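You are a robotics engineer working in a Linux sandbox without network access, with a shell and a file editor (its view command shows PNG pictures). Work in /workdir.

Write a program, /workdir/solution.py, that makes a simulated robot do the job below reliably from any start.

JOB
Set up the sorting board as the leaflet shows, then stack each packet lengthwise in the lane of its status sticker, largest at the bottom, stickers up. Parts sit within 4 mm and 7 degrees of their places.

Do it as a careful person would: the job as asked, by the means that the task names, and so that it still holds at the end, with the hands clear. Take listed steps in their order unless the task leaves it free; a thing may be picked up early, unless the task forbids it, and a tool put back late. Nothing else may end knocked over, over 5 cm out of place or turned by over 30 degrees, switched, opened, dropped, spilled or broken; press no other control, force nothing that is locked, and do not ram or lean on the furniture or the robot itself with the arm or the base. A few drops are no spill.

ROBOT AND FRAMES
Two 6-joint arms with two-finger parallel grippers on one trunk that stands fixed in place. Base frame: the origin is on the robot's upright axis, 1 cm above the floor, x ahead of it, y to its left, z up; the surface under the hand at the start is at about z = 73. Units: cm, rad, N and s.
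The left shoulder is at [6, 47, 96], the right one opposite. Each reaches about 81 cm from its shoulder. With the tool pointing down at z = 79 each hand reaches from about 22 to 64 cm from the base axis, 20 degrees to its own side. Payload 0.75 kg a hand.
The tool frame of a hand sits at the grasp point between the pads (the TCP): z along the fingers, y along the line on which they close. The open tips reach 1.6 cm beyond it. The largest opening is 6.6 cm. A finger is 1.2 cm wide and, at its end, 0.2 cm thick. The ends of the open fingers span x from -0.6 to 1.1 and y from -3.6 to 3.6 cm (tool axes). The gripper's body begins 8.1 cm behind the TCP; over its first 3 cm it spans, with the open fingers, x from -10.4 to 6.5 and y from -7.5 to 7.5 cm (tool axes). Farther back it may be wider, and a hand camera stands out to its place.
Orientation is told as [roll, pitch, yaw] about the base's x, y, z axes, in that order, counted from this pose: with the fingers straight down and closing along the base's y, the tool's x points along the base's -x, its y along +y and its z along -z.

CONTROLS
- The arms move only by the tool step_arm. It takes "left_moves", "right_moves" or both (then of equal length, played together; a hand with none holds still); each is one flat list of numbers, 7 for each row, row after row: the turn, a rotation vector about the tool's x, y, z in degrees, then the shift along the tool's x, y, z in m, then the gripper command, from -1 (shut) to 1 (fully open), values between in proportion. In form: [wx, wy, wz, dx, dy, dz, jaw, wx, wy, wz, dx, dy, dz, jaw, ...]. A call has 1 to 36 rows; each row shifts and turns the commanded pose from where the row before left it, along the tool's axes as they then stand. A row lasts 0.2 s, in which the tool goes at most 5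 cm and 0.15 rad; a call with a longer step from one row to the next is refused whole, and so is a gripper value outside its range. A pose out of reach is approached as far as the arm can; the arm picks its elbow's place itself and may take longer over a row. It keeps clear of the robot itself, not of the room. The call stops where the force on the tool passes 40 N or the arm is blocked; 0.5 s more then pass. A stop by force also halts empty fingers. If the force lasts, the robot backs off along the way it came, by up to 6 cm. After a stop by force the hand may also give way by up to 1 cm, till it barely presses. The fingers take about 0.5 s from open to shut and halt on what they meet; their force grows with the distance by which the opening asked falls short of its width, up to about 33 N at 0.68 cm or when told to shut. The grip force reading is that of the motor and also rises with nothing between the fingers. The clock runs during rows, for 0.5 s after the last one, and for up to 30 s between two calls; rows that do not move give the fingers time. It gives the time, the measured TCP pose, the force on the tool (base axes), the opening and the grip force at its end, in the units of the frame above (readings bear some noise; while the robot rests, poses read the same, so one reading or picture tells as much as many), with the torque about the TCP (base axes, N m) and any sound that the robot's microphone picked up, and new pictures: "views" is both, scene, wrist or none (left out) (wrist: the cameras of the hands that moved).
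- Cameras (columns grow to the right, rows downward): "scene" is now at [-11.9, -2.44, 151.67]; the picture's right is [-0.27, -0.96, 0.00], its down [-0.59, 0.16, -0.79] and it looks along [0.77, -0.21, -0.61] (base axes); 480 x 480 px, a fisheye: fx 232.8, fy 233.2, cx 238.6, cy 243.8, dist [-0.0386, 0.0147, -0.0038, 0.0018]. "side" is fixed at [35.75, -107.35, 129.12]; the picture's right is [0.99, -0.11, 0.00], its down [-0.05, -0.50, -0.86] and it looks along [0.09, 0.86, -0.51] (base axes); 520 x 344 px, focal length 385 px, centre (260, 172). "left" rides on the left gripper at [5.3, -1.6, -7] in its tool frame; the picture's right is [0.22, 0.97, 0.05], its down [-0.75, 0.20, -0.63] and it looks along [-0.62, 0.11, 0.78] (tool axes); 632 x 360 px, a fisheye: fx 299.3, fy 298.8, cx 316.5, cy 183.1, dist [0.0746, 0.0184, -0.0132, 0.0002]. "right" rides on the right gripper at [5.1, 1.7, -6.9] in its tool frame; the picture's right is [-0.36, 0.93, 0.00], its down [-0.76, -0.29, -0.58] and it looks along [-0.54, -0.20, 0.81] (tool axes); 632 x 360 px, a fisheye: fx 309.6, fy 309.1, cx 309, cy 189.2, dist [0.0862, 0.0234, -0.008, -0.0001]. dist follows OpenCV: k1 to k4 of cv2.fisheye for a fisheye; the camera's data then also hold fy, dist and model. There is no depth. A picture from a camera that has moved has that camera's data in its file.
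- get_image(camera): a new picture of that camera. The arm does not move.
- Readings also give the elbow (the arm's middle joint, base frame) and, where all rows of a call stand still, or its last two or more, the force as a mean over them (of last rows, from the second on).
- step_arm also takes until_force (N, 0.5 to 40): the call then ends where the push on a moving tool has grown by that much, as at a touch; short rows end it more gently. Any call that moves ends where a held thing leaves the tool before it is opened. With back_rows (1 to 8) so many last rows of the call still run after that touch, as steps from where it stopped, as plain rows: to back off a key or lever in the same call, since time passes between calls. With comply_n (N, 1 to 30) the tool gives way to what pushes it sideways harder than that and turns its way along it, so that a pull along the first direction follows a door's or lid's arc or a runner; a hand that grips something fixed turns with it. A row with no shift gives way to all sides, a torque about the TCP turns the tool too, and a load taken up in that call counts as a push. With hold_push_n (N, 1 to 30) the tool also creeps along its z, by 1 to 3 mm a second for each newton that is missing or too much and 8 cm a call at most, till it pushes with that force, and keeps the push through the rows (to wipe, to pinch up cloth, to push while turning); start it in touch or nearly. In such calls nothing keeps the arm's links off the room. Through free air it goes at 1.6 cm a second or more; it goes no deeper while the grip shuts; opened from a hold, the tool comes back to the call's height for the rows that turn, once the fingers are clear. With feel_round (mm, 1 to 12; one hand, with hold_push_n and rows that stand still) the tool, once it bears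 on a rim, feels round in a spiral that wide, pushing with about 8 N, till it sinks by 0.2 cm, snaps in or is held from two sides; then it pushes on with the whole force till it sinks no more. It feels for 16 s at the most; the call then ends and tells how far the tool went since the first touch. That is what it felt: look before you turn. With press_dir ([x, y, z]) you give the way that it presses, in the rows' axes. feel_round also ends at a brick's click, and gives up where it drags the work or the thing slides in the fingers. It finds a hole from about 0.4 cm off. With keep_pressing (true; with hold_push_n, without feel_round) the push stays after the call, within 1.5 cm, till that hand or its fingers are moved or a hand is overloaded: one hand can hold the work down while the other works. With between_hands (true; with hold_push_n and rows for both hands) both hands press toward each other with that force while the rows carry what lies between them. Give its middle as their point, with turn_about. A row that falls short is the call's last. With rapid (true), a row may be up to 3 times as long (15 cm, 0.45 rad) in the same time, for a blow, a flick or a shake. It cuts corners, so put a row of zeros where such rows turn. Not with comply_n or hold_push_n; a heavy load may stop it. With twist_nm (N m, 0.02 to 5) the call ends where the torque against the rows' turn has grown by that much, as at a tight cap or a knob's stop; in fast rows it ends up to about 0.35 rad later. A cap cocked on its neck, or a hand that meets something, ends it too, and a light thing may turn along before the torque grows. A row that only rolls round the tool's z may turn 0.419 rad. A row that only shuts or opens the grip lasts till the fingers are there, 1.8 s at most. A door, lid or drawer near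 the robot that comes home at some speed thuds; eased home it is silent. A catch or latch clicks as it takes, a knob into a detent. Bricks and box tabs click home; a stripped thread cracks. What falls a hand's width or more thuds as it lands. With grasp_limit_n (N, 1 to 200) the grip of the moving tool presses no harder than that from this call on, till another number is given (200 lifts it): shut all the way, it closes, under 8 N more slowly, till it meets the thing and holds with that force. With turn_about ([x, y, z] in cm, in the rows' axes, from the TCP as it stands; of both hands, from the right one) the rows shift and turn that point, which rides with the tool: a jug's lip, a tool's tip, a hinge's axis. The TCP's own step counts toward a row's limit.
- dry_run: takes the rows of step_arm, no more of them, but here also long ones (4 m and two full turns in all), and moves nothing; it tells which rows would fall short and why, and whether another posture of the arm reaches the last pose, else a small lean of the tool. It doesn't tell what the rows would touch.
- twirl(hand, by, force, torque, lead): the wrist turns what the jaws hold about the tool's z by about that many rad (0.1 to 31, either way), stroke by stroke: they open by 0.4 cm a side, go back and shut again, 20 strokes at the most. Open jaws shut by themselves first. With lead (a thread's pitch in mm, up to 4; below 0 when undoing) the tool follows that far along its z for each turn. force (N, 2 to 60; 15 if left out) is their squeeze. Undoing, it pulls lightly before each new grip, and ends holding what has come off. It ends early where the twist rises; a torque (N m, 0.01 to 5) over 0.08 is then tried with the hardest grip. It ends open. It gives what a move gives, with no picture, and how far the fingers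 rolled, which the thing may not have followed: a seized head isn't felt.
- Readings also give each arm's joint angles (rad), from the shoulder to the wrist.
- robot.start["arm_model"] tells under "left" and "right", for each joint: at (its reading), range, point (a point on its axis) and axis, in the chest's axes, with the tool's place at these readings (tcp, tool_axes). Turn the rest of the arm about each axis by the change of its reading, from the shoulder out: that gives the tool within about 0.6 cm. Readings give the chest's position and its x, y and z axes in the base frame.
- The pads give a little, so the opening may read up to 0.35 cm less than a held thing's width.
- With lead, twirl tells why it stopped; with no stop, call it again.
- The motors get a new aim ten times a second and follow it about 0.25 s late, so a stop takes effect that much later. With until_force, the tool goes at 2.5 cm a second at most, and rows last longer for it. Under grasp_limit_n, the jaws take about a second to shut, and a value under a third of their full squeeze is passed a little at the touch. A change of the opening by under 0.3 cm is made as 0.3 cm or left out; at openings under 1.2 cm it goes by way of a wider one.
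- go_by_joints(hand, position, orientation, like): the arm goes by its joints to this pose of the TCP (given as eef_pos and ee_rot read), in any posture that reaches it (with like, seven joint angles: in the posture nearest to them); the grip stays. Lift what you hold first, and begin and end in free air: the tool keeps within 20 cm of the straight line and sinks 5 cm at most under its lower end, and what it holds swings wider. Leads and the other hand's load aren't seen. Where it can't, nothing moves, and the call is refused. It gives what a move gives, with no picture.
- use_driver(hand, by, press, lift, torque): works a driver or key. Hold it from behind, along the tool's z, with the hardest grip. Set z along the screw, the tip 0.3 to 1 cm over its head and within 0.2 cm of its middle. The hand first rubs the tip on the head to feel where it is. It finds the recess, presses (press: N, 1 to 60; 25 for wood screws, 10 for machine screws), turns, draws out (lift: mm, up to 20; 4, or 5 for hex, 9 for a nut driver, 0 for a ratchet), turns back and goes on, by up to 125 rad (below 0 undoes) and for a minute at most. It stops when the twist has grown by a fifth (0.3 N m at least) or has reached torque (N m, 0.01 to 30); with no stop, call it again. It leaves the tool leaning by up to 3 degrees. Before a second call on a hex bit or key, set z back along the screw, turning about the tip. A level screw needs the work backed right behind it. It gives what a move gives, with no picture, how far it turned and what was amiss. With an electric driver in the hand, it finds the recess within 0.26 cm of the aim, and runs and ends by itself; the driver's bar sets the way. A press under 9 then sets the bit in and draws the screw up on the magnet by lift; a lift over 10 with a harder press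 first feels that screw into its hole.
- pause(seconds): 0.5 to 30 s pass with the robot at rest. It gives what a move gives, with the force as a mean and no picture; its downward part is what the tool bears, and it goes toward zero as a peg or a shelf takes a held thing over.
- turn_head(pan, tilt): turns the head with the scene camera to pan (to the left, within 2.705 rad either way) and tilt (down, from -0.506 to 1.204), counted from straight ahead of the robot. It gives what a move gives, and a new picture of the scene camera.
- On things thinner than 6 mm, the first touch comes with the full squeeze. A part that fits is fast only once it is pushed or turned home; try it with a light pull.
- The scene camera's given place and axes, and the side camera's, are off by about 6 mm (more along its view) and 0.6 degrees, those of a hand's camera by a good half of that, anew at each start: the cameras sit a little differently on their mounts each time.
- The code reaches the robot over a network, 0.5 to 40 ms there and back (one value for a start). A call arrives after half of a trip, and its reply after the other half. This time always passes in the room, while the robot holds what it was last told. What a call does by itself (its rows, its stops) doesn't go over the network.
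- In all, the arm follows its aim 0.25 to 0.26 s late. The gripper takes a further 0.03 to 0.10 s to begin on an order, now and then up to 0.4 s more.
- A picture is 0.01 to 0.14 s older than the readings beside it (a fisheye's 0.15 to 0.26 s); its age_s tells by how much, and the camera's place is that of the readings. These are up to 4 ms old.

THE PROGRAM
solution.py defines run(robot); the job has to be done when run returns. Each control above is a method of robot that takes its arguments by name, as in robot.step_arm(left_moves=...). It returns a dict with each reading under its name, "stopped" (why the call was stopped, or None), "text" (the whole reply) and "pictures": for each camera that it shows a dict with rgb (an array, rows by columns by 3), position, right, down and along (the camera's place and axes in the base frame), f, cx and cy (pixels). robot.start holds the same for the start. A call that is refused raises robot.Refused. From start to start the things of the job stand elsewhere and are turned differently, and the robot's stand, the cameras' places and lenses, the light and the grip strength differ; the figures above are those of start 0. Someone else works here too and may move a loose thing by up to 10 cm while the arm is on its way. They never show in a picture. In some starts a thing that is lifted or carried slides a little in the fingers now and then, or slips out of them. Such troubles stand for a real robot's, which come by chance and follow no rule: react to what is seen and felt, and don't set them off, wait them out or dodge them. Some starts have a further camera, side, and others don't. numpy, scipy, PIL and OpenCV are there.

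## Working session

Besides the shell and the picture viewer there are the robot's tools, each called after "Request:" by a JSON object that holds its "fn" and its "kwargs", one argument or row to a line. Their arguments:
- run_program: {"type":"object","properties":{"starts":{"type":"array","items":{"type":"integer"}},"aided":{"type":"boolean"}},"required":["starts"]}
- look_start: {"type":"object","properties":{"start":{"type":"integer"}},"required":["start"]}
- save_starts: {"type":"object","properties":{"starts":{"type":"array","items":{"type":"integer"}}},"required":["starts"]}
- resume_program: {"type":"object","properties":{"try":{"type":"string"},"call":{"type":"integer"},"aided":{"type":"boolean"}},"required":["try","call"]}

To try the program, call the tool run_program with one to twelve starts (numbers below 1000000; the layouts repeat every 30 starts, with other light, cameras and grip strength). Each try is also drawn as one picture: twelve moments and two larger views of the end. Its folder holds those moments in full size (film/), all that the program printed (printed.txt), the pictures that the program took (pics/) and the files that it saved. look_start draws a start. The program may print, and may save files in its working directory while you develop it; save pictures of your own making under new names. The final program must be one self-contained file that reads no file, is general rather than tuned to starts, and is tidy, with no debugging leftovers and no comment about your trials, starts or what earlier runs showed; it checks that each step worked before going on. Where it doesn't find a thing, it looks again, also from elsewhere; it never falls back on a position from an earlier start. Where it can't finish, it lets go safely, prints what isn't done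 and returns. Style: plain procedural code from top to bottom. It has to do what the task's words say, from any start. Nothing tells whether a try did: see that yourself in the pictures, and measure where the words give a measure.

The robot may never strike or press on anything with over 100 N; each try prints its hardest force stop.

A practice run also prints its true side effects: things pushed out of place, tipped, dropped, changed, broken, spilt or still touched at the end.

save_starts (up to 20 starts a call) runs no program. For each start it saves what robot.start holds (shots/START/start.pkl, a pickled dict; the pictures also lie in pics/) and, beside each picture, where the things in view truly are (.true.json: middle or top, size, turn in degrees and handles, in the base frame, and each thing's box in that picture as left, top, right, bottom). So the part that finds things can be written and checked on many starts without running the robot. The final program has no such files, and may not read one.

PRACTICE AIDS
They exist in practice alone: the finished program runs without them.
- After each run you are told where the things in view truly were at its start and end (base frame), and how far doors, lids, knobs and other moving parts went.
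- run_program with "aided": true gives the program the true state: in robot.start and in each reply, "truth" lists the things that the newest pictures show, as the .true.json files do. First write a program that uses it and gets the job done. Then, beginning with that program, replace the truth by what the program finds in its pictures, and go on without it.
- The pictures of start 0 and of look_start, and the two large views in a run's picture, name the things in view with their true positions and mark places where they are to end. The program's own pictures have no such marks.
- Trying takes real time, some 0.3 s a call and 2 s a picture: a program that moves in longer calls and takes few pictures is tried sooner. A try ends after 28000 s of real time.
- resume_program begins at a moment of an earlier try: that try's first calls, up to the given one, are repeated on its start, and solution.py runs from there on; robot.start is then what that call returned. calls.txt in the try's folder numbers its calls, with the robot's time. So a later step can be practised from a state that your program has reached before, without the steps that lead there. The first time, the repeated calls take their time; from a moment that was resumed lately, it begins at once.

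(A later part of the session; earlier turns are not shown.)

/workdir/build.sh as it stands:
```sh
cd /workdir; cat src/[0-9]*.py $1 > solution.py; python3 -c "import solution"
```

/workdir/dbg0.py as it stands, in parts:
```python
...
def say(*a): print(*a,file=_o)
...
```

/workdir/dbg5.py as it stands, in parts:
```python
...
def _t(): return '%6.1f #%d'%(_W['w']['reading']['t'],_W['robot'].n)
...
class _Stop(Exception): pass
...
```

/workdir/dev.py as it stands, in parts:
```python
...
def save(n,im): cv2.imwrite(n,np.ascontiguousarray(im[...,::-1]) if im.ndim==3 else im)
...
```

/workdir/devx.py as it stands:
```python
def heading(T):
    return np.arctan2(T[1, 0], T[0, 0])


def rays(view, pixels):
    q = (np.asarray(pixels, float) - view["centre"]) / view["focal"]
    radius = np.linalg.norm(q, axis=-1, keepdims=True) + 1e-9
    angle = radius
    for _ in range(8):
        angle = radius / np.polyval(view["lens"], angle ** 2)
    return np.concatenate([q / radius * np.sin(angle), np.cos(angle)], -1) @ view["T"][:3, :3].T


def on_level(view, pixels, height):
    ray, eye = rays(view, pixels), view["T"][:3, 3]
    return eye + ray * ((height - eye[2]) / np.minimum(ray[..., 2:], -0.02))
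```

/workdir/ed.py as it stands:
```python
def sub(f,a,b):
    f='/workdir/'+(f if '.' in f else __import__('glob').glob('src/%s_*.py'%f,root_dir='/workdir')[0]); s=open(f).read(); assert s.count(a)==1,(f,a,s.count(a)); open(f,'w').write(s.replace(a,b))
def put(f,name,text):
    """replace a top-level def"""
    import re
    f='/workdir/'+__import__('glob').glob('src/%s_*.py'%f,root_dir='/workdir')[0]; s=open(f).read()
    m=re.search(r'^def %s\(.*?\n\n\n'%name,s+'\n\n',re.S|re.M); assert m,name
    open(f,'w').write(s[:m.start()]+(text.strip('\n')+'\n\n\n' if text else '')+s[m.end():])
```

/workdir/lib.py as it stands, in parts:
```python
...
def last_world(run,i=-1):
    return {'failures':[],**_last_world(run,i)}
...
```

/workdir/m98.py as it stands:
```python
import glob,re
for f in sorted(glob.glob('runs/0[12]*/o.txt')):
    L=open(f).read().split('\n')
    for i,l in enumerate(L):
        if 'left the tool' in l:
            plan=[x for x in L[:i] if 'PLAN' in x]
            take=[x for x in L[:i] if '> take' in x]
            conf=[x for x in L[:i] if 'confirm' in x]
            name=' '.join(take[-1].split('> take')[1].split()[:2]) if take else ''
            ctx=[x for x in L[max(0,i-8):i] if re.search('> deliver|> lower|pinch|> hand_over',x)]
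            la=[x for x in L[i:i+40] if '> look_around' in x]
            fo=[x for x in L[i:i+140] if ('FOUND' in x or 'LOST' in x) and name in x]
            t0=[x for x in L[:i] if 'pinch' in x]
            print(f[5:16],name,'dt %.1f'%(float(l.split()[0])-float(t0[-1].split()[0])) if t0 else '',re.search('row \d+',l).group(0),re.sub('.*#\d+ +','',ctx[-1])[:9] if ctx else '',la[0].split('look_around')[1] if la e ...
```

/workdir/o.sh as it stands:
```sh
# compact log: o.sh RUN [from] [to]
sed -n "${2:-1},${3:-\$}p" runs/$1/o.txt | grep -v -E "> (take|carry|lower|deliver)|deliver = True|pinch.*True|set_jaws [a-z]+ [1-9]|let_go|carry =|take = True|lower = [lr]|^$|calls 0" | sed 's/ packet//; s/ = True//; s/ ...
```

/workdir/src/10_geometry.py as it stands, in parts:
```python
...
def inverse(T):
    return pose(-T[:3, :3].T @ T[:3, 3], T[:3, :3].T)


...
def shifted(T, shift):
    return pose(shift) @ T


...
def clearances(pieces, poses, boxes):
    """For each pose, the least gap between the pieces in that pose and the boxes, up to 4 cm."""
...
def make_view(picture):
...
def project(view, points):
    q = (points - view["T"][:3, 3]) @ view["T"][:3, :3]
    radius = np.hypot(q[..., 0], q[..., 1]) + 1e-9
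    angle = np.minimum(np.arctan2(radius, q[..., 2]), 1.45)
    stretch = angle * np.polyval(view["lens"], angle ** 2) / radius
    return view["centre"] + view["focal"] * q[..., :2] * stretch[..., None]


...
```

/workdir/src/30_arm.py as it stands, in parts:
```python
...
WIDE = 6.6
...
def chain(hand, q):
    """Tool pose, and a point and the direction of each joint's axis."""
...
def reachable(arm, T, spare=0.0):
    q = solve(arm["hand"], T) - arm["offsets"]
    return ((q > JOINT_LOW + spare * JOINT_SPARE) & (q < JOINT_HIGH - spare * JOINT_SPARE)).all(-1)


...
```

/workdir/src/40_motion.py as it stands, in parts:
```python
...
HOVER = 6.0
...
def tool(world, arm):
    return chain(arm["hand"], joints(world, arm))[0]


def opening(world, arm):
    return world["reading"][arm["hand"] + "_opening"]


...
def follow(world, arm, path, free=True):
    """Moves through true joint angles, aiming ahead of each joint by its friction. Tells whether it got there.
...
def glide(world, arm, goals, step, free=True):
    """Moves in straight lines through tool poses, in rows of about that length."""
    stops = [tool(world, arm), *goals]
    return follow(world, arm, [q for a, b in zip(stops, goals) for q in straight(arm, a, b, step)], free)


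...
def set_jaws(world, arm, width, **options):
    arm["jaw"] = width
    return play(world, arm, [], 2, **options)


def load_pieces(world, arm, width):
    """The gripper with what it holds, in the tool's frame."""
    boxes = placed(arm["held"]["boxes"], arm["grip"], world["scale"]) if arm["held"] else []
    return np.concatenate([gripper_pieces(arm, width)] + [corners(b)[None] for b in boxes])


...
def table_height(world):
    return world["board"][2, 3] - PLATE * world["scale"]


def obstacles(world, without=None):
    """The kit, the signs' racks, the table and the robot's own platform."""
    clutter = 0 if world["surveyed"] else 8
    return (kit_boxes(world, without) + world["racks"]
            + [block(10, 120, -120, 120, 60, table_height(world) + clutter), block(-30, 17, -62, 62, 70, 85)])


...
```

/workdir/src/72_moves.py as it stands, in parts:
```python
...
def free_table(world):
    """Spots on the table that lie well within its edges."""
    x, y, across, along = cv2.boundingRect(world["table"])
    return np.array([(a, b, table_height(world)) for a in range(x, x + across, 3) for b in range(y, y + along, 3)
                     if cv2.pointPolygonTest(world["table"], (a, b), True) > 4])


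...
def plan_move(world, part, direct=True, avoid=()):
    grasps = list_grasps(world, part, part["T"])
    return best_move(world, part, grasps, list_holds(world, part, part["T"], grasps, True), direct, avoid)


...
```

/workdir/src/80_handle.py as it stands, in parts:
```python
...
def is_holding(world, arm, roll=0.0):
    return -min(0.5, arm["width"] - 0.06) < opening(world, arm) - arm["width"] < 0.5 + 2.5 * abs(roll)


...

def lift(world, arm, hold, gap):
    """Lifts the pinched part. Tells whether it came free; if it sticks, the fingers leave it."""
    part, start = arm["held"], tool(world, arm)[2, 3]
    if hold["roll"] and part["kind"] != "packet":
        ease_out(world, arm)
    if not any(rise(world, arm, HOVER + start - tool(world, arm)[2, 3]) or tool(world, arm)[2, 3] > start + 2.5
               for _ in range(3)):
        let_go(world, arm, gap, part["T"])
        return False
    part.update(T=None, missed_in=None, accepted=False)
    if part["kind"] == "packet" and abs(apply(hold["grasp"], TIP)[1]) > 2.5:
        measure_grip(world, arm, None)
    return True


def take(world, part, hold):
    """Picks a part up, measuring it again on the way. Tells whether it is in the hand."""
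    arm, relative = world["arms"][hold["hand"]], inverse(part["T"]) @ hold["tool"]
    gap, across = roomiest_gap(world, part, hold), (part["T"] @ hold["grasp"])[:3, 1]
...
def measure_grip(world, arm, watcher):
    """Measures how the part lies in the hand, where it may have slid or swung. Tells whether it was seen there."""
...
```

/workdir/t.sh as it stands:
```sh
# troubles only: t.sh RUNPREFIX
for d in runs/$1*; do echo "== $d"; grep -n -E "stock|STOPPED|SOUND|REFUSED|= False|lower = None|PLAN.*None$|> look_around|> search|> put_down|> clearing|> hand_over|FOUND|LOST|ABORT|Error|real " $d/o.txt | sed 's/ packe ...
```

Request:
{"fn": "run_program", "kwargs": {
  "starts": [61,62,123,64,65,66]
}}

```text
start 61: the program ran to its end; ended at 1621 s after 718 calls; force stops 0; side effects: none; picture: runs/026_start61/film.png
truly, at the start (base frame, cm): short lane divider middle [43.3, 7.0, 76.3], turned 3.0 degrees; short lane divider middle [40.1, -14.5, 76.3], turned 151.0 degrees; short lane divider middle [38.2, 9.2, 76.3], turned -7.0 degrees; short lane divider middle [30.6, -5.0, 76.3], turned 172.0 degrees; yellow lane sign middle [66.7, 38.8, 77.2], turned 90.0 degrees; blue lane sign middle [61.3, -43.3, 77.2], turned -94.0 degrees; green lane sign middle [66.2, 30.0, 77.2], turned 84.0 degrees; red lane sign middle [61.5, -34.1, 77.2], turned -89.0 degrees; large done packet middle [37.6, -36.0, 76.0], turned -92.0 degrees; large problem packet middle [38.5, 44.9, 76.2], turned 82.0 degrees; large in process packet middle [43.1, -26.0, 76.1], turned -84.0 degrees; large pending packet middle [41.5, -48.9, 75.9], turned -82.0 degrees; medium pending packet middle [43.3, 35.5, 75.6], turned 96.0 degrees; medium problem packet middle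 [58.4, 32.5, 75.8], turned -89.0 degrees; medium done packet middle [40.5, 26.1, 75.7], turned -80.0 degrees; small in process packet middle [52.9, 23.5, 75.4], turned 88.0 degrees
truly, at the end (base frame, cm): short lane divider middle [55.2, -1.8, 77.1], turned -92.0 degrees; short lane divider middle [54.4, -21.1, 77.1], turned 88.0 degrees; short lane divider middle [55.5, 7.8, 77.1], turned 88.0 degrees; short lane divider middle [54.7, -11.4, 77.1], turned 88.0 degrees; yellow lane sign middle [46.2, 13.0, 77.5], turned 88.0 degrees; blue lane sign middle [45.8, 3.3, 77.5], turned -93.0 degrees; green lane sign middle [45.5, -6.3, 77.5], turned 88.0 degrees; red lane sign middle [45.1, -15.9, 77.5], turned -92.0 degrees; large done packet middle [55.2, -6.6, 76.8], turned -92.0 degrees; large problem packet middle [54.7, -16.2, 77.0], turned -92.0 degrees; large in process packet middle [55.1, 2.9, 76.9], turned -92.0 degrees; large pending packet middle [55.8, 12.7, 76.7], turned -92.0 degrees; medium pending packet middle [55.7, 12.7, 80.4], turned -92.0 degrees; medium problem packet middle [54.6, -16.3, 81.2], turned -92.0 degrees; medium done packet middle [54.9, -6.6, 80.7], turned -92.0 degrees; small in process packet middle [55.4, 3.0, 80.6], turned -92.0 degrees

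start 62: the program ran to its end; ended at 1425 s after 631 calls; force stops 0; side effects: none; picture: runs/026_start62/film.png
truly, at the start (base frame, cm): short lane divider middle [31.0, -16.0, 75.6], turned -177.0 degrees; short lane divider middle [29.2, -36.9, 75.6], turned 0.0 degrees; short lane divider middle [38.6, -15.2, 75.6], turned 6.0 degrees; short lane divider middle [39.3, -34.3, 75.6], turned 2.0 degrees; yellow lane sign middle [61.0, 14.3, 76.5], turned 89.0 degrees; blue lane sign middle [58.8, -55.9, 76.5], turned -92.0 degrees; green lane sign middle [60.0, 4.2, 76.5], turned 90.0 degrees; red lane sign middle [59.7, -66.8, 76.5], turned -90.0 degrees; large done packet middle [33.1, 20.7, 75.3], turned -94.0 degrees; large problem packet middle [32.6, -1.3, 75.5], turned -101.0 degrees; large in process packet middle [34.8, -50.1, 75.4], turned 89.0 degrees; large pending packet middle [35.4, -69.8, 75.2], turned -80.0 degrees; medium pending packet middle [34.5, 7.8, 74.8], turned -100.0 degrees; medium problem packet middle [46.7, 10.1, 75.1], turned 110.0 degrees; medium done packet middle [31.2, -59.4, 74.9], turned -88.0 degrees; small in process packet middle [51.5, 22.1, 74.6], turned -59.0 degrees
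truly, at the end (base frame, cm): short lane divider middle [51.0, -26.3, 76.4], turned 90.0 degrees; short lane divider middle [51.1, -45.7, 76.4], turned -90.0 degrees; short lane divider middle [51.3, -16.5, 76.4], turned -90.0 degrees; short lane divider middle [51.1, -36.0, 76.4], turned 90.0 degrees; yellow lane sign middle [41.6, -11.7, 76.8], turned 90.0 degrees; blue lane sign middle [41.5, -21.4, 76.8], turned 90.0 degrees; green lane sign middle [41.5, -31.1, 76.8], turned 89.0 degrees; red lane sign middle [41.5, -40.9, 76.8], turned 89.0 degrees; large done packet middle [51.3, -31.1, 76.1], turned -90.0 degrees; large problem packet middle [51.1, -40.8, 76.3], turned -90.0 degrees; large in process packet middle [51.2, -21.4, 76.2], turned -90.0 degrees; large pending packet middle [51.4, -11.6, 76.0], turned -90.0 degrees; medium pending packet middle [51.1, -11.6, 79.7], turned -90.0 degrees; medium problem packet middle [51.0, -40.9, 80.6], turned -90.0 degrees; medium done packet middle [51.3, -31.2, 80.0], turned -91.0 degrees; small in process packet middle [51.4, -21.4, 79.9], turned -90.0 degrees

start 123: the program ran to its end; ended at 1871 s after 860 calls; force stops 0; side effects: none; picture: runs/026_start123/film.png
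truly, at the start (base frame, cm): short lane divider middle [38.4, 9.2, 75.6], turned -4.0 degrees; short lane divider middle [38.4, -12.2, 75.6], turned -2.0 degrees; short lane divider middle [45.4, 7.6, 75.6], turned 1.0 degrees; short lane divider middle [47.0, 44.4, 75.6], turned 97.0 degrees; yellow lane sign middle [72.3, 27.0, 76.5], turned -93.0 degrees; blue lane sign middle [69.9, -33.4, 76.5], turned -91.0 degrees; green lane sign middle [69.6, -43.8, 76.5], turned -91.0 degrees; red lane sign middle [71.5, 37.6, 76.5], turned -91.0 degrees; large done packet middle [62.6, 32.1, 75.3], turned 92.0 degrees; large problem packet middle [47.0, 25.6, 75.5], turned -110.0 degrees; large in process packet middle [44.4, -27.6, 75.4], turned -94.0 degrees; large pending packet middle [42.4, -47.7, 75.2], turned -92.0 degrees; medium pending packet middle [46.3, 37.1, 74.8], turned 103.0 degrees; medium problem packet middle [58.4, 41.3, 75.1], turned 116.0 degrees; medium done packet middle [62.7, 24.8, 74.9], turned 90.0 degrees; small in process packet middle [45.4, -15.1, 74.6], turned -33.0 degrees
truly, at the end (base frame, cm): short lane divider middle [61.9, -2.8, 76.4], turned -91.0 degrees; short lane divider middle [61.4, -23.2, 76.4], turned -91.0 degrees; short lane divider middle [61.7, -13.0, 76.4], turned -91.0 degrees; short lane divider middle [62.3, 7.3, 76.4], turned -91.0 degrees; yellow lane sign middle [52.2, 12.6, 76.8], turned -92.0 degrees; blue lane sign middle [52.0, 2.5, 76.8], turned -91.0 degrees; green lane sign middle [51.7, -7.7, 76.8], turned -91.0 degrees; red lane sign middle [51.5, -17.9, 76.8], turned -91.0 degrees; large done packet middle [61.9, -7.9, 76.1], turned -91.0 degrees; large problem packet middle [61.6, -18.0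, 76.3], turned -91.0 degrees; large in process packet middle [61.9, 2.2, 76.2], turned -91.0 degrees; large pending packet middle [62.1, 12.5, 76.0], turned -91.0 degrees; medium pending packet middle [62.3, 12.4, 79.9], turned -91.0 degrees; medium problem packet middle [61.6, -18.0, 80.8], turned -91.0 degrees; medium done packet middle [61.6, -8.0, 80.2], turned -91.0 degrees; small in process packet middle [61.9, 2.2, 80.1], turned -91.0 degrees

start 64: the program ran to its end; ended at 1696 s after 753 calls; force stops 0; side effects: none; picture: runs/026_start64/film.png
truly, at the start (base frame, cm): short lane divider middle [34.0, 7.8, 77.3], turned -4.0 degrees; short lane divider middle [31.3, -14.2, 77.3], turned -7.0 degrees; short lane divider middle [40.6, 8.4, 77.3], turned 0.0 degrees; short lane divider middle [36.1, -14.6, 77.3], turned -13.0 degrees; yellow lane sign middle [68.3, 34.3, 78.3], turned -95.0 degrees; blue lane sign middle [59.2, -46.5, 78.3], turned -96.0 degrees; green lane sign middle [67.4, 23.8, 78.3], turned -94.0 degrees; red lane sign middle [60.3, -35.9, 78.3], turned -96.0 degrees; large done packet middle [45.7, 39.5, 77.0], turned 82.0 degrees; large problem packet middle [44.3, 29.9, 77.2], turned 76.0 degrees; large in process packet middle [36.1, -30.0, 77.1], turned 74.0 degrees; large pending packet middle [32.9, -46.8, 76.9], turned -88.0 degrees; medium pending packet middle [35.1, -38.9, 76.5], turned 83.0 degrees; medium problem packet middle [59.2, 34.1, 76.8], turned -100.0 degrees; medium done packet middle [42.0, 22.4, 76.6], turned 86.0 degrees; small in process packet middle [62.6, 41.7, 76.3], turned -12.0 degrees
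truly, at the end (base frame, cm): short lane divider middle [54.5, -5.1, 78.2], turned -96.0 degrees; short lane divider middle [53.6, -15.4, 78.2], turned -96.0 degrees; short lane divider middle [55.8, 5.3, 78.2], turned 84.0 degrees; short lane divider middle [52.6, -25.8, 78.2], turned -96.0 degrees; yellow lane sign middle [46.0, 11.4, 78.6], turned -96.0 degrees; blue lane sign middle [44.9, 1.1, 78.6], turned -96.0 degrees; green lane sign middle [43.9, -9.2, 78.6], turned -95.0 degrees; red lane sign middle [42.9, -19.5, 78.6], turned -96.0 degrees; large done packet middle [54.3, -10.2, 77.9], turned -96.0 degrees; large problem packet middle [53.1, -20.6, 78.1], turned -96.0 degrees; large in process packet middle [55.0, 0.2, 78.0], turned -95.0 degrees; large pending packet middle [56.1, 10.3, 77.8], turned -96.0 degrees; medium pending packet middle [56.2, 10.5, 81.7], turned -95.0 degrees; medium problem packet middle [53.2, -20.6, 82.6], turned -95.0 degrees; medium done packet middle [54.2, -10.3, 82.0], turned -96.0 degrees; small in process packet middle [55.1, 0.2, 81.9], turned -96.0 degrees

start 65: the program ran to its end; ended at 1278 s after 487 calls; force stops 0; side effects: none; picture: runs/026_start65/film.png
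truly, at the start (base frame, cm): short lane divider middle [30.8, 14.8, 77.3], turned -3.0 degrees; short lane divider middle [31.0, -6.5, 77.3], turned 1.0 degrees; short lane divider middle [37.8, 15.5, 77.3], turned -2.0 degrees; short lane divider middle [37.8, -4.7, 77.3], turned -1.0 degrees; yellow lane sign middle [60.7, -35.6, 78.2], turned -89.0 degrees; blue lane sign middle [60.9, 43.9, 78.2], turned -92.0 degrees; green lane sign middle [61.7, -24.6, 78.2], turned -90.0 degrees; red lane sign middle [58.6, 34.3, 78.2], turned -89.0 degrees; large done packet middle [33.4, -19.9, 76.9], turned -75.0 degrees; large problem packet middle [35.2, 31.3, 77.1], turned -75.0 degrees; large in process packet middle [33.6, 51.0, 77.0], turned -96.0 degrees; large pending packet middle [44.8, -40.6, 76.8], turned -99.0 degrees; medium pending packet middle [47.9, 47.6, 76.4], turned 97.0 degrees; medium problem packet middle [52.3, -34.1, 76.7], turned 82.0 degrees; medium done packet middle [49.4, 30.5, 76.5], turned 94.0 degrees; small in process packet middle [34.0, 39.6, 76.2], turned 68.0 degrees
truly, at the end (base frame, cm): short lane divider middle [15.5, 9.1, 7.2], turned -157.0 degrees; short lane divider middle [51.8, -15.6, 78.1], turned -89.0 degrees; short lane divider middle [51.6, 15.4, 78.1], turned 91.0 degrees; short lane divider middle [51.7, -5.3, 78.1], turned -90.0 degrees; yellow lane sign middle [60.7, -35.6, 78.2], turned -89.0 degrees; blue lane sign middle [60.9, 43.9, 78.2], turned -92.0 degrees; green lane sign middle [61.7, -24.6, 78.2], turned -90.0 degrees; red lane sign middle [58.6, 34.3, 78.2], turned -89.0 degrees; large done packet middle [33.4, -19.9, 76.9], turned -75.0 degrees; large problem packet middle [35.2, 31.3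, 77.1], turned -75.0 degrees; large in process packet middle [33.6, 51.0, 77.0], turned -96.0 degrees; large pending packet middle [44.8, -40.6, 76.8], turned -99.0 degrees; medium pending packet middle [47.9, 47.6, 76.4], turned 97.0 degrees; medium problem packet middle [52.3, -34.1, 76.7], turned 82.0 degrees; medium done packet middle [49.4, 30.5, 76.5], turned 94.0 degrees; small in process packet middle [34.0, 39.6, 76.2], turned 68.0 degrees
Not done: large yellow packet is not in its place
Not done: large blue packet is not in its place
Not done: large green packet is not in its place
Not done: large red packet is not in its place
Not done: medium yellow packet is not in its place
Not done: medium green packet is not in its place
Not done: medium red packet is not in its place
Not done: small yellow packet is not in its place
Not done: small blue packet is not in its place
Not done: small green packet is not in its place
Not done: small red packet is not in its place
Not done: yellow sign is not in its place
Not done: blue sign is not in its place
Not done: green sign is not in its place
Not done: red sign is not in its place
Not done: divider 3 is not in its place

start 66: the program ran to its end; ended at 1458 s after 657 calls; force stops 0; side effects: none; picture: runs/026_start66/film.png
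truly, at the start (base frame, cm): short lane divider middle [29.2, -5.5, 76.1], turned 10.0 degrees; short lane divider middle [31.0, -26.3, 76.1], turned 8.0 degrees; short lane divider middle [38.5, -5.4, 76.1], turned 7.0 degrees; short lane divider middle [37.1, -25.2, 76.1], turned 0.0 degrees; yellow lane sign middle [60.0, 14.7, 77.0], turned -88.0 degrees; blue lane sign middle [63.0, -44.7, 77.0], turned -90.0 degrees; green lane sign middle [58.6, 25.4, 77.0], turned -90.0 degrees; red lane sign middle [62.4, -56.3, 77.0], turned -88.0 degrees; large done packet middle [42.4, -41.3, 75.7], turned -93.0 degrees; large problem packet middle [34.3, 9.7, 76.0], turned -88.0 degrees; large in process packet middle [41.2, -52.0, 75.9], turned -98.0 degrees; large pending packet middle [38.3, -61.3, 75.6], turned -89.0 degrees; medium pending packet middle [33.0, 18.0, 75.2], turned 101.0 degrees; medium problem packet middle [51.3, 17.6, 75.5], turned -86.0 degrees; medium done packet middle [50.2, 9.4, 75.3], turned -93.0 degrees; small in process packet middle [51.6, 29.3, 75.0], turned -104.0 degrees
truly, at the end (base frame, cm): short lane divider middle [52.5, -15.8, 76.9], turned -88.0 degrees; short lane divider middle [53.1, -36.4, 76.9], turned 92.0 degrees; short lane divider middle [52.1, -5.5, 76.9], turned -88.0 degrees; short lane divider middle [52.7, -26.1, 76.9], turned -88.0 degrees; yellow lane sign middle [41.6, -0.8, 77.3], turned -88.0 degrees; blue lane sign middle [42.1, -11.0, 77.3], turned -88.0 degrees; green lane sign middle [42.4, -21.3, 77.3], turned -88.0 degrees; red lane sign middle [42.7, -31.5, 77.3], turned 91.0 degrees; large done packet middle [52.4, -21.0, 76.6], turned -88.0 degrees; large problem packet middle [52.8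, -31.2, 76.8], turned -88.0 degrees; large in process packet middle [52.0, -10.8, 76.7], turned -88.0 degrees; large pending packet middle [51.7, -0.5, 76.5], turned -88.0 degrees; medium pending packet middle [52.0, -0.4, 80.4], turned -88.0 degrees; medium problem packet middle [53.0, -31.2, 81.3], turned -88.0 degrees; medium done packet middle [52.6, -21.0, 80.7], turned -88.0 degrees; small in process packet middle [52.3, -10.7, 80.6], turned -88.0 degrees
```

```bash
cd /workdir && sh t.sh 026 | cut -c1-260 | awk '/^==/{n=0} {n++; if (n<=14 || /^l/) print}'; python3 m98.py 2>/dev/null | tail -8
```

```text
== runs/026_start123
1 #102 stock True k 1.019 [61.48 -2.87 74.07] -1.6 
417 #380 confirm large red = False seat mm [-155.1 434.5 -7.9] deg 18.9
419 #381 take = False 
420 #381 > look_around [46.8 25.7 75.7]
424 #393 confirm large red = False seat mm [-155.1 434.5 -7.9] deg 18.9
426 #393 confirm large red 0.33 = False seat mm [-155.1 434.5 -7.9] deg 18.9
430 #393 confirm large red = False seat mm [-155.1 434.5 -7.9] deg 18.9
432 #393 confirm large red 0.33 = False seat mm [-155.1 434.5 -7.9] deg 18.9
453 #393 FOUND large red [41.73 25.03 73.27] up [-0. -0. 1.]
1242 #814 inspect = False 
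1339:END 1870.7 #860 real 1984 cpu 137 MB 637
ly:2/1.4 lb:2/0.4 lg:2/2.2 lr:3/2.2 my:1/2.0 mg:2/2.6 mr:2/3.1 sy:2/1.6 sb:3/0.9 sg:2/1.3 sr:1/1.6 ys:1/0.9 bs:1/1.0 gs:1/0.7 rs:2/1.0 d1:1/0.9 d2:1/2.7 d3:1/1.5 d4:1/1.7 
== runs/026_start61
1 #115 stock True k 0.961 [54.87 -1.99 74.93] -2.4 
541 #439 STOPPED row 11 (right hand): the held thing left the tool
542 #439 glide right 1.20 True = False calls 1 mm [0.3 1.2 0.4] deg 0.6 F [1. 1. 1.]
548 #441 > search large green
549 #441 > look_around [ 35.8 -35.8 85. ]
565 #453 FOUND large green [ 35.55 -35.54 74.21] up [ 0. -0. 1.]
1112:END 1620.9 #718 real 1674 cpu 121 MB 606
ly:2/1.6 lb:2/2.4 lg:2/2.5 lr:2/1.5 my:1/1.1 mg:2/1.8 mr:2/1.2 sy:1/1.8 sb:2/1.2 sg:1/1.5 sr:1/1.9 ys:1/1.0 bs:1/0.8 gs:1/1.1 rs:1/1.2 d1:1/0.1 d2:1/0.9 d3:1/0.8 d4:1/1.9 
== runs/026_start62
1 #96 stock True k 0.976 [ 50.61 -26.4 74.09] -0.5 
979:END 1425.4 #631 real 1478 cpu 98 MB 376
ly:1/1.2 lb:1/0.3 lg:2/2.3 lr:1/1.9 my:1/3.0 mg:1/1.8 mr:1/1.9 sy:2/0.7 sb:2/1.6 sg:1/1.8 sr:1/1.7 ys:1/1.3 bs:1/0.9 gs:2/0.5 rs:1/0.2 d1:1/1.7 d2:1/1.1 d3:1/1.2 d4:1/0.4 
== runs/026_start64
1 #100 stock True k 1.037 [54.9 -5. 75.71] -5.7 
467 #378 STOPPED row 11 (right hand): the held thing left the tool
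468 #378 glide right 1.20 True = False calls 1 mm [0.2 0.8 0.9] deg 0.2 F [-3. -0. -1.]
474 #380 > search large yellow
475 #380 > look_around [ 32. -46.8 84.9]
498 #392 FOUND large yellow [ 32.16 -46.93 74.92] up [-0. 0. 1.]
1231:END 1696.5 #753 real 1765 cpu 126 MB 638
ly:3/1.8 lb:1/1.9 lg:2/1.8 lr:2/1.4 my:2/1.4 mg:2/1.5 mr:2/1.7 sy:2/1.4 sb:2/1.7 sg:1/1.3 sr:2/0.9 ys:1/1.0 bs:1/0.5 gs:1/0.3 rs:1/0.1 d1:1/1.3 d2:1/1.9 d3:1/1.1 d4:1/0.7 
== runs/026_start65
1 #104 stock True k 1.032 [52.85 5. 75.49] 0.7 
158 #199 STOPPED row 9 (left hand): the held thing left the tool
159 #199 SOUND heard: thud, thud
161 #200 deliver = False 
165 #202 > search divider 3
166 #202 > look_around [30.8 15.6 93.9]
189 #214 LOST divider 3
231 #238 LOST divider 3
272 #260 LOST divider 3
274 #260 > search divider 3
275 #260 > look_around [30.8 15.6 93.9]
298 #272 LOST divider 3
340 #297 LOST divider 3
== runs/026_start66
1 #100 stock True k 1.027 [ 52.95 -15.26 74.45] 2.5 
1022:END 1457.6 #657 real 1511 cpu 97 MB 378
ly:1/1.3 lb:1/1.6 lg:1/0.9 lr:1/0.4 my:1/2.8 mg:2/1.4 mr:2/2.2 sy:1/2.1 sb:2/1.7 sg:1/1.0 sr:2/1.9 ys:1/0.8 bs:1/0.8 gs:2/1.0 rs:1/0.6 d1:1/0.6 d2:1/1.2 d3:1/2.2 d4:1/2.1 
024_start55 medium green dt 0.0 row 11 pinch rig  [33.6  4.2 83.9]  packet [33.74 4.7 74.89] up [-0. -0. 1.]
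024_start76 divider 3 dt 0.0 row 11 pinch lef  [31.3 26.  84.4]  [31.49 24.86 74.01] up [-0. 0. 1.]
024_start76 large yellow dt 0.0 row 9 pinch lef  [36.1 -7.5 83.6]  packet [36.88 -8.76 74.16] up [-0. -0. 1.]
024_start76 small red dt 0.0 row 11 pinch rig  [ 56.3 -18.2  83.1]  packet [ 56.78 -18.46 74. ] up [0. 0. 1.]
025_start60 divider 3 dt 2.7 row 5 > deliver  [ 35.8 -27.6  87.9] 
026_start61 large green dt 0.0 row 11 pinch rig  [ 35.8 -35.8  85. ]  packet [ 35.55 -35.54 74.21] up [ 0. -0. 1.]
026_start64 large yellow dt 0.0 row 11 pinch rig  [ 32.  -46.8  84.9]  packet [ 32.16 -46.93 74.92] up [-0. 0. 1.]
026_start65 divider 3 dt 2.7 row 9 > deliver  [30.8 15.6 93.9] 
```

```bash
cd /workdir && sh o.sh 026_start65 135 170; cat > m100.py <<'E'
from lib import *
import pickle,sys
def load(run):
    f=open('runs/%s/follow.pkl'%run,'rb'); out=[]
    while True:
        try: out.append(pickle.load(f))
        except EOFError: return out
if __name__=='__main__':
  for run,n in (('026_start65',199),('025_start60',110)):
    for r in load(run):
        if r['n']==n:
            print(run,r['hand'],'from',chain(r['hand'],r['q0'])[0][:3,3].round(1),'to',chain(r['hand'],r['q1'])[0][:3,3].round(1))
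            print(' '.join('%.0f,%.0f,%.1f'%tuple(chain(r['hand'],q)[0][:3,3]) for q in r['path']))
E
python3 m100.py; grep -n -E "^ *(198|199|200)\b" runs/026_start65/calls.txt | cut -c1-200; ls runs/026_start65/pics | wc -l; grep -n "def " lib.py
```

```text
189 fit45 divider 4 v2 sup 0.69 paint 0.85 n 612 mm [0.4 -0.5 -0.2] deg [0. 0.1 -0.3]
189 confirm divider 4 seat mm [0.5 -0.5 -0.2] deg 0.3
189 PLAN divider 3 move(l[l-22 tip[0. 0. 3.2] r0 c0.1] -> l[l-22 tip[0. 0. 3.2] r0 c0.4] at [52.8 5. 75.5] yaw 91 last True c0.5)
193 fit46 divider 3 v1 sup 0.78 paint 0.85 n 324 mm [-0.2 -0.4 0.1] deg [-0.1 -0.2 -0.1]
193 confirm divider 3 seat mm [-206.9 99.1 -8.5] deg 86.3
194 glide left True mm [-0.6 -1.6 1.4] deg 0.3 F [2. -2. 5.]
195 fit47 divider 3 v1 sup 0.72 paint 0.85 n 306 mm [-0.2 -0.3 -0.1] deg [-0.1 0.1 -0. ]
195 confirm divider 3 seat mm [-207. 98.9 -8.5] deg 86.3
196 glide left True mm [1. 1.1 -0.2] deg 0.3 F [0. -1. 3.]
197 set_jaws left 0 open 0.22 N 29.4
198 glide left 1.20 True mm [0.8 0.1 -0.9] deg 0.1 F [-0. -1. -7.]
199 STOPPED stopped in row 9 (left hand): the held thing left the tool; the commanded pose is now the measured one
199 SOUND heard: thud, thud
200 glide left 1.20 True mm [1.3 -1.4 7.4] deg 1.2 F [2. -2. -4.]
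200 deliver = False 
201 set_jaws left 0 open 0.00 N 22.5
202 glide left 1.20 True mm [1.8 0.9 7. ] deg 1.0 F [0. -1. -5.]
202 > search divider 3
202 > look_around [30.8 15.6 93.9]
214 fit48 divider 3 v5 sup 0.21 paint 0.38 n 1086 mm [2.9 -0.2 -1.8] deg [-0.1 0. 1.2]
026_start65 left from [31.2 16.1 85.1] to [29.6 16.2 91.2]
31,16,86.0 30,16,88.1 30,16,90.2 29,16,91.1 29,16,91.1 29,16,91.1 29,16,91.1 30,16,91.2 30,16,91.2 30,16,91.2 30,16,91.3 30,16,91.3 31,15,91.4 31,15,91.5 32,15,91.5 32,15,91.6 32,14,91.7 33,14,91.8 33,14,91.8 34,14,91.9 34,13,92.0 35,13,92.1 36,13,92.2 36,13,92.2 37,12,92.3 37,12,92.4 38,12,92.5 38,11,92.6 39,11,92.6 40,11,92.7 40,11,92.8 41,10,92.9 42,10,93.0 42,10,93.1 43,10,93.2 43,10,93.3 44,9,93.4 44,9,93.5 45,9,93.6 45,9,93.7 46,9,93.8 46,9,93.9 47,9,94.0 47,8,94.1 48,8,94.2 48,8,94.3 48,8,94.4 49,8,94.5 49,8,94.6 49,8,94.7 49,8,94.7 49,8,94.8 50,8,94.8 50,8,94.9 50,8,94.9 50,8,94.9 50,8,94.9 50,8,94.3 50,7,92.6 51,7,90.5 51,6,88.3 51,6,86.6 51,6,85.9
025_start60 right from [ 35.9 -27.2  83.5] to [ 35.9 -27.4  85.3]
36,-27,84.4 36,-27,85.2 36,-27,85.3 36,-27,85.3 37,-27,85.4 38,-27,85.5 39,-27,85.7 40,-27,85.8 42,-27,86.0 44,-27,86.1 45,-28,86.3 47,-28,86.4 49,-28,86.6 50,-29,86.7 52,-29,86.8 53,-30,86.8 54,-30,86.9 56,-31,87.0 57,-31,87.0 57,-32,87.0 58,-32,87.1 58,-32,87.1 58,-32,87.1 58,-32,86.4 59,-32,85.2 59,-32,84.5
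198:198 500.3 s step_arm
199:199 503.0 s step_arm
200:200 505.2 s step_arm
412
7:def draw(view,items,s=2,flip=True,gamma=0.7,label=None):
17:def plane(view,T,x0,x1,y0,y1,res,scale=1):
21:def log(s):
23:def prep(s):
32:def fits(run):
38:def unpack(r):
43:def overlay(w,v,p,Ts,label,size=(420,300),zoom=None):
52:def stream(f):
57:def last_world(run,i=-1):
59:def _last_world(run,i=-1):
63:def pic_view(w,f,opening=WIDE):
67:def pic_files(run): return [f for f in sorted(glob.glob(f'/workdir/runs/{run}/pics/*.png')) if ('left' in f or 'right' in f) and '/000_' not in f]
68:def lost_case(f):
```

```bash
cd /workdir && cat > m101.py <<'E'
from m100 import *
import glob,collections
D=collections.defaultdict(list)
for d in sorted(glob.glob('runs/02[456]*')):
    for r in load(d[5:]):
        if r['held']!='None' and len(r['path'])>12:
            P=np.array([chain(r['hand'],q)[0][:3,3] for q in r['path']]); p0=chain(r['hand'],r['q0'])[0][:3,3]
            if np.linalg.norm(P[-1,:2]-p0[:2])>3: D[r['held'].split()[-1] if 'div' not in r['held'] else 'div'].append((P[:6,2].max()-p0[2],P[:,2].max()-max(p0[2],P[-1,2]),len(P),abs(r['path'][-1][5]-r['q0'][5])))
for k,v in D.items(): print(k,len(v),'\n',np.percentile(v,[25,50,75,90,100],axis=0).T.round(1))
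E
python3 m101.py; cat > m102.py <<'E'
from lib import *
import glob
ims=[]
for run in ('026_start65','025_start60'):
    w=last_world(run,0); f=sorted(glob.glob(f'runs/{run}/pics/*scene.png')); print(f[:4])
    import json
    d=json.load(open(f[1][:-4]+'.json')); d['rgb']=cv2.imread(f[1])[...,::-1].copy(); v=make_view(d)
    x,y=np.meshgrid(np.arange(95,15,-.2),np.arange(75,-85,-.2),indexing='ij'); P=np.dstack([x,y,0*x+table_height(w)])
    im=cv2.remap(v['rgb'],project(v,P).astype(np.float32),None,cv2.INTER_CUBIC).copy()
    H=w['table'].reshape(-1,2); cv2.polylines(im,[np.c_[(75-H[:,1])/.2,(95-H[:,0])/.2].astype(np.int32)],True,(255,0,0))
    for a in range(20,95,10): cv2.putText(im,str(a),(0,int((95-a)/.2)),0,.4,(255,255,0)); im[int((95-a)/.2),:30]=255
    ims.append(im)
save('v/a.png',np.concatenate(ims))
E
python3 m102.py
```

```text
div 72 
 [[ 1.9  3.   5.1  8.4 11.9]
 [ 2.5  3.8  5.8  9.3 21.9]
 [52.  60.  63.2 66.  78. ]
 [ 3.5  4.2  4.6  4.9  5.3]]
sign 74 
 [[ 2.7  2.9  3.   3.1  5.8]
 [ 2.6  2.8  2.9  3.   5.4]
 [19.  22.  30.  42.7 45. ]
 [ 0.4  0.6  0.9  3.7  4.2]]
packet 256 
 [[ 2.4  3.3  5.2  6.5 12.4]
 [ 2.5  3.2  5.5  7.3 14.9]
 [24.  32.  59.  64.  78. ]
 [ 1.2  2.1  4.2  5.   5.4]]
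['runs/026_start65/pics/000_scene.png', 'runs/026_start65/pics/007_scene.png', 'runs/026_start65/pics/009_scene.png']
['runs/025_start60/pics/000_scene.png', 'runs/025_start60/pics/007_scene.png', 'runs/025_start60/pics/009_scene.png']
```

View /workdir/v/a.png

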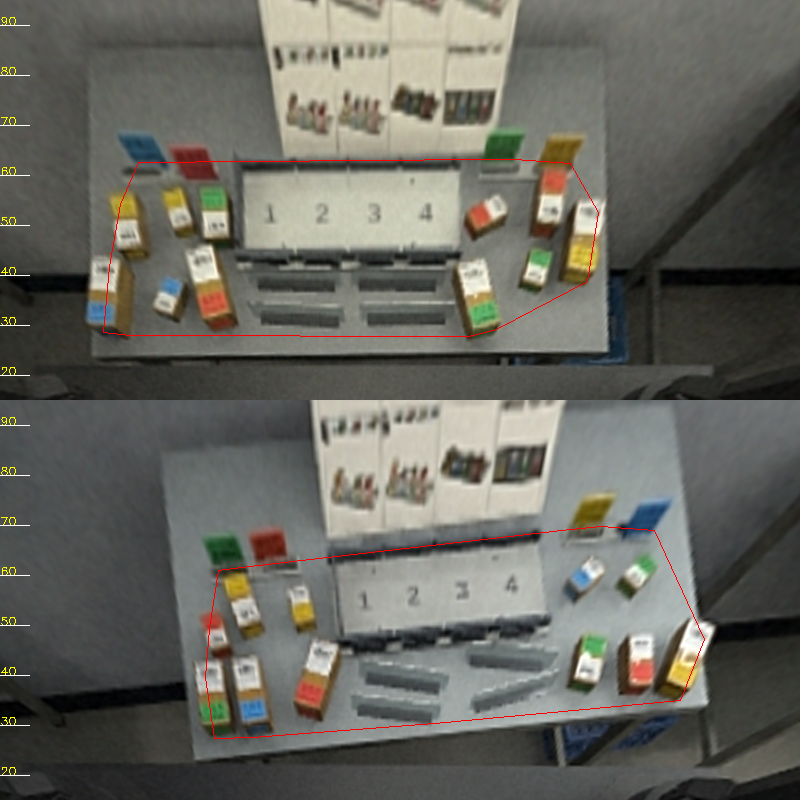

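```bash
cd /workdir && grep -n -A7 -E "^def (shifted|reachable|clearances|pose)\(" src/*.py | cut -d- -f3- | cut -c1-125; grep -n "free_table" src/*.py | cut -c1-140; for f in dbg6 dbg7 dbg8; do echo "## $f"; head -c 900 $f.py; done; grep -l "hand_over" runs/*/o.txt
```

```text
src/10_geometry.py:32:def pose(place=(0, 0, 0), axes=np.eye(3)):
    """One or many poses."""
    T = np.zeros(np.broadcast_shapes(np.shape(place)[:-1], axes.shape[:-2]) + (4, 4))
    T[..., :3, :3], T[..., :3, 3], T[..., 3, 3] = axes, place, 1
    return T


def about(point, axes):

src/10_geometry.py:52:def shifted(T, shift):
    return pose(shift) @ T


def twisted(T, twist):
    """T shifted by twist[:3] and turned about its own origin by twist[3:]."""
    return pose(T[:3, 3] + twist[:3], turn(twist[3:6]) @ T[:3, :3])


src/10_geometry.py:113:def clearances(pieces, poses, boxes):
    """For each pose, the least gap between the pieces in that pose and the boxes, up to 4 cm."""
    out = np.full(len(poses), 4.0)
    middles = poses[:, None, :3, 3] + pieces.mean(1) @ np.swapaxes(poses[:, :3, :3], 1, 2)
    radii = np.linalg.norm(pieces - pieces.mean(1, keepdims=True), axis=2).max(1)
    for T, size in boxes:
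        distance = np.linalg.norm(np.maximum(np.abs(apply(inverse(T), middles)) - size / 2, 0), axis=2) - radii
        which, piece = np.nonzero((distance < out[:, None]) & (out[:, None] > -0.5))

src/30_arm.py:44:def reachable(arm, T, spare=0.0):
    q = solve(arm["hand"], T) - arm["offsets"]
    return ((q > JOINT_LOW + spare * JOINT_SPARE) & (q < JOINT_HIGH - spare * JOINT_SPARE)).all(-1)


def lag(q, direction):
    """Where the joints rest relative to their aims after moving in a direction (0: mid-friction)."""
    elbow, forearm = 30.6 * np.sin(q[1] + 0.196), 30 * np.sin(q[1] + q[2])

src/kin0.py:9:def pose(r,h):
    return np.array(r[h+'_eef_pos']), Rot.from_euler('xyz',r[h+'_ee_rot']).as_matrix()@R0
def ori(roll,pitch,yaw): return Rot.from_euler('xyz',[roll,pitch,yaw],degrees=True).as_matrix()@R0
def joints(r,h): return np.delete(r[h+'_joint angles'],2)*SG[h]
def fk(h,q,full=False):
    p=SH[h].copy();R=np.eye(3);P=[];A=[]
    for i in range(6):
        P.append(p);A.append(R@AX[i])
src/72_moves.py:13:def free_table(world):
src/72_moves.py:23:    stops = pose(free_table(world)[:, None], turns(Z, np.arange(0, 360, 15) * DEG)).reshape(-1, 4, 4)
src/80_handle.py:182:    goals = pose(free_table(world) - offset) @ here
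## dbg6

def run(robot):
    w=restore(robot); arm=w['arms']['right']; park(w,w['arms']['left']); out=[]
    q0=np.array([0.0,0.1,1.3,-0.2,1.5,0.0]); 
    for name,rows,rest,opt,size in (('1',1,0,{},.012),('1r',1,1,{},.012),('4',4,0,{},.012),('1rrr',1,3,{},.012),('uf',1,0,{'until_force':38},.012),('12',12,0,{},.012)):
        travel(w,arm,chain('right',q0+arm['offsets'])[0])
        q=solve('right',arm['aim']); d=np.array([1,1,-1,1,1,1.])
        for i in range(34):
            q=q+d*(size if i>1 else .04)
            a=solve('right',arm['aim'])
            ok=play(w,arm,[chain('right',a+(q-a)*(k+1)/rows)[0] for k in range(rows)],rest,**opt)
            out.append(dict(name=name,i=i,aim=q,q=joints(w,arm)-arm['offsets'],d=d,t=w['reading']['t'],ok=ok))
            if i>30:
                w['reading']=robot.pause(seconds=0.5); out[-1]['q2']=joints(w,arm)-arm['offsets']
        say(name,w['reading'## dbg7
_work=work
def work(w):
    seated=is_seated
    globals()['is_seated']=lambda w,p: p['kind']!='sign' or seated(w,p)
    _work(w)
    raise _Stop('end')
## dbg8

def do_job(w):
    take_stock(w)
    B,size=w['leaflet'][0]; k=size[0]/28.3; F=B@pose((-size[0]/2,0,size[2]/2-0.2*k)); out=[]; rnd=w['random']
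    for hand,spots in (('right',[(6,-14.3)]*3+[(6,-12.3),(6,-16.3),(6,-4.8),(6,-4.8)]),('left',[(6,4.8),(6,14.3),(15,-14.3)])):
        arm=w['arms'][hand]; make_way(w,arm)
        for x,y in spots:
            c=apply(F,k*np.array([x,y,0])); n=60000
            eye=c+unit(F[:3,2]+rnd.normal(size=(n,3))*0.2)*rnd.uniform(8,15,(n,1))
            axes=Rotation.random(n,rnd).as_matrix(); P=pose(eye-axes@arm['camera'][:3,3],axes)
            d=np.einsum('nij,ni->nj',axes,unit(c-eye)); P=P[(d@unit(np.array([-0.25,-0.1*np.sign(arm['camera'][1,3]),0.95]))>0.96)]
            P=P[reachable(arm,P,1)]
            if not len(P): say('none'); continue
            P=P[:300]; P=P[room_for(w,arm,solve(hand,P),WIDE)>1.8]
            P=sorted(P,key=lambda T:np.linaruns/018_start37/o.txt
runs/018_start68/o.txt
runs/019_start73/o.txt
runs/020_start73/o.txt
runs/021_start39/o.txt
runs/021_start41/o.txt
runs/021_start42/o.txt
runs/021_start44/o.txt
runs/021_start45/o.txt
runs/024_start76/o.txt
```

```bash
cd /workdir && cat > e1.py <<'E'
from ed import *
put('72','free_table','''def free_table(world, margin=4):
    """Spots on the table that lie well within its edges."""
    x, y, across, along = cv2.boundingRect(world["table"])
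    return np.array([(a, b, table_height(world)) for a in range(x, x + across, 3) for b in range(y, y + along, 3)
                     if cv2.pointPolygonTest(world["table"], (a, b), True) > margin]).reshape(-1, 3)
''')
sub('80','''def lift(world, arm, hold, gap):''','''def draw_in(world, arm):
    """Brings a load that hangs near the table's edge in over the table, and keeps it low on the way."""
    here, pieces = tool(world, arm), load_pieces(world, arm, opening(world, arm))
    ways = (free_table(world, 11) - (here @ arm["grip"])[:3, 3]) * [1, 1, 0]
    way = min(ways[reachable(arm, shifted(here, ways + 2 * Z))], key=np.linalg.norm, default=0 * Z)
    shares = np.linspace(0, 1, 11)[:, None]
    for height in range(4) if np.linalg.norm(way) > 7 else []:
        poses = shifted(here, shares * way + np.minimum(5 * shares, 1) * height * Z)
        room = clearances(pieces, poses, obstacles(world))
        if room.min() > min(1.8, room[0] - 0.15) and reachable(arm, poses, -0.5).all():
            glide(world, arm, poses[[2, -1]], 2.2)
            return


def lift(world, arm, hold, gap):''')
sub('80','''        measure_grip(world, arm, None)
    return True


def take(''','''        measure_grip(world, arm, None)
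    if is_holding(world, arm):
        draw_in(world, arm)
    return True


def take(''')
E
python3 e1.py; cat > m103.py <<'E'
import lib
from lib import *
import glob,time
out=[]
def fake(world,arm,goals,step,free=True): out.append(goals)
G=draw_in.__globals__; G['glide']=fake
for d in sorted(glob.glob('runs/02[56]*'))[:9]:
    w=last_world(d[5:],0); s=d[5:]+' '
    for p in w['parts']:
        m=plan_move(w,p)
        if not m: continue
        h=m['take']; arm=w['arms'][h['hand']]; T=p['T']; here=shifted(h['tool'],HOVER*Z)
        G['tool']=lambda w,a: here; G['opening']=lambda w,a:h['width']
        arm.update(held=p,grip=inverse(h['grasp'])); p['T']=None; out.clear(); draw_in(w,arm); p['T']=T; arm['held']=None
        e=cv2.pointPolygonTest(w['table'],tuple(map(float,T[:2,3])),True)
        if out or e<4.5: s+='%s e%.0f %s| '%(''.join(x[0] for x in p['name'].split()[:2]),e,'%.0f,%.0f,%.0f'%tuple((out[0][-1]-here)[:3,3]) if out else '-')
    print(s)
E
time python3 m103.py
```

```text
025_start59 ly e3 3,9,0| lg e3 4,-9,1| sb e3 -1,-10,1| ys e0 -13,-1,1| bs e0 -13,4,0| gs e1 -11,0,0| rs e0 -12,-5,1| d1 e4 9,0,1| d4 e3 10,0,1| 
025_start60 ly e3 3,10,0| lg e3 5,-9,1| sr e3 -1,-9,1| ys e0 -13,0,0| bs e1 -12,5,0| gs e0 -| rs e0 -11,1,0| d2 e3 10,-1,1| d3 e4 9,1,1| 
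025_start69 ly e3 5,11,1| lg e3 8,-8,1| sr e4 -0,-8,0| ys e1 -12,-1,0| bs e0 -12,-5,0| gs e1 -11,7,0| rs e0 -11,-4,0| d1 e1 11,-0,2| d3 e4 7,3,2| 
025_start75 ly e3 6,8,0| lg e5 4,-6,1| sy e4 10,-0,1| sb e3 -9,-8,2| bs e1 -12,5,0| gs e2 -8,8,0| d3 e2 10,1,1| d4 e3 7,5,1| 
025_start88 ly e3 8,10,0| mg e5 9,-0,0| sy e4 -| sb e3 -7,-10,1| ys e1 -12,-0,0| bs e0 -14,-1,0| gs e0 -11,10,2| rs e1 -11,1,0| d4 e3 8,-1,1| 
025_start98 ly e3 4,10,0| lg e5 7,-7,1| sb e2 -4,-9,0| sg e7 -4,6,0| ys e2 -13,-0,0| bs e0 -12,-1,0| gs e1 -9,-9,0| rs e1 -13,7,0| d1 e5 6,3,2| d4 e2 9,5,2| 
026_start123 ly e3 7,9,0| mr e5 -0,-8,1| sy e4 10,0,1| ys e0 -13,0,0| bs e0 -13,0,0| gs e0 -12,8,0| rs e1 -12,-5,0| d1 e2 11,-0,1| d2 e1 2,-11,1| d4 e2 11,0,1| 
026_start61 ly e3 2,11,0| lr e3 5,-11,0| sy e3 -5,-7,0| ys e0 -12,-5,2| bs e0 -12,5,0| gs e0 -12,1,0| rs e1 -12,-1,0| d2 e2 10,0,1| 
026_start62 ly e3 2,11,0| lg e3 7,-8,0| sb e3 -2,-9,0| ys e0 -12,-1,0| bs e1 -12,-0,0| gs e1 -12,0,0| rs e0 -13,8,0| d2 e3 8,-1,1| 
real	1m41.649s
user	1m41.484s
sys	0m0.276s
```

```bash
cd /workdir && cat > dbg9.py <<'E'

_KINDS=('divider',); _DROPS=3
_f9=follow; _dropped=[]; _r9=np.random.default_rng(int(time.time()*1000)%100000)
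def follow(w,a,path,free=True):
    p=a['held']
    if p and len(path)>16 and p['name'] not in _dropped and len(_dropped)<_DROPS:
        _dropped.append(p['name']); n=int(_r9.integers(4,len(path)*0.6))
        _f9(w,a,path[:n],free); say(_t(),'STOPPED TEST DROP',p['name'],tool(w,a)[:3,3].round(1))
        set_jaws(w,a,min(a['width']+1.5,WIDE)); set_jaws(w,a,0); return False
    return _f9(w,a,path,free)
_work=work
def work(w):
    seated=is_seated
    globals()['is_seated']=lambda w,p: (p['kind'] not in _KINDS and p['T'] is not None) or seated(w,p)
    say('WORK',_work(w))
    raise _Stop('end')
_BAD=14; _LIMIT=2700
E
sh build.sh "dbg0.py dbg5.py dbg9.py"
```

```text
(no output)
```

Request:
{"fn": "run_program", "kwargs": {
  "starts": [60,65,61,62,64,66]
}}

```text
start 60: the simulator could not run this start; take another

start 65: the simulator could not run this start; take another

start 61: the simulator could not run this start; take another

start 62: the simulator could not run this start; take another

start 64: the simulator could not run this start; take another

start 66: the simulator could not run this start; take another
```

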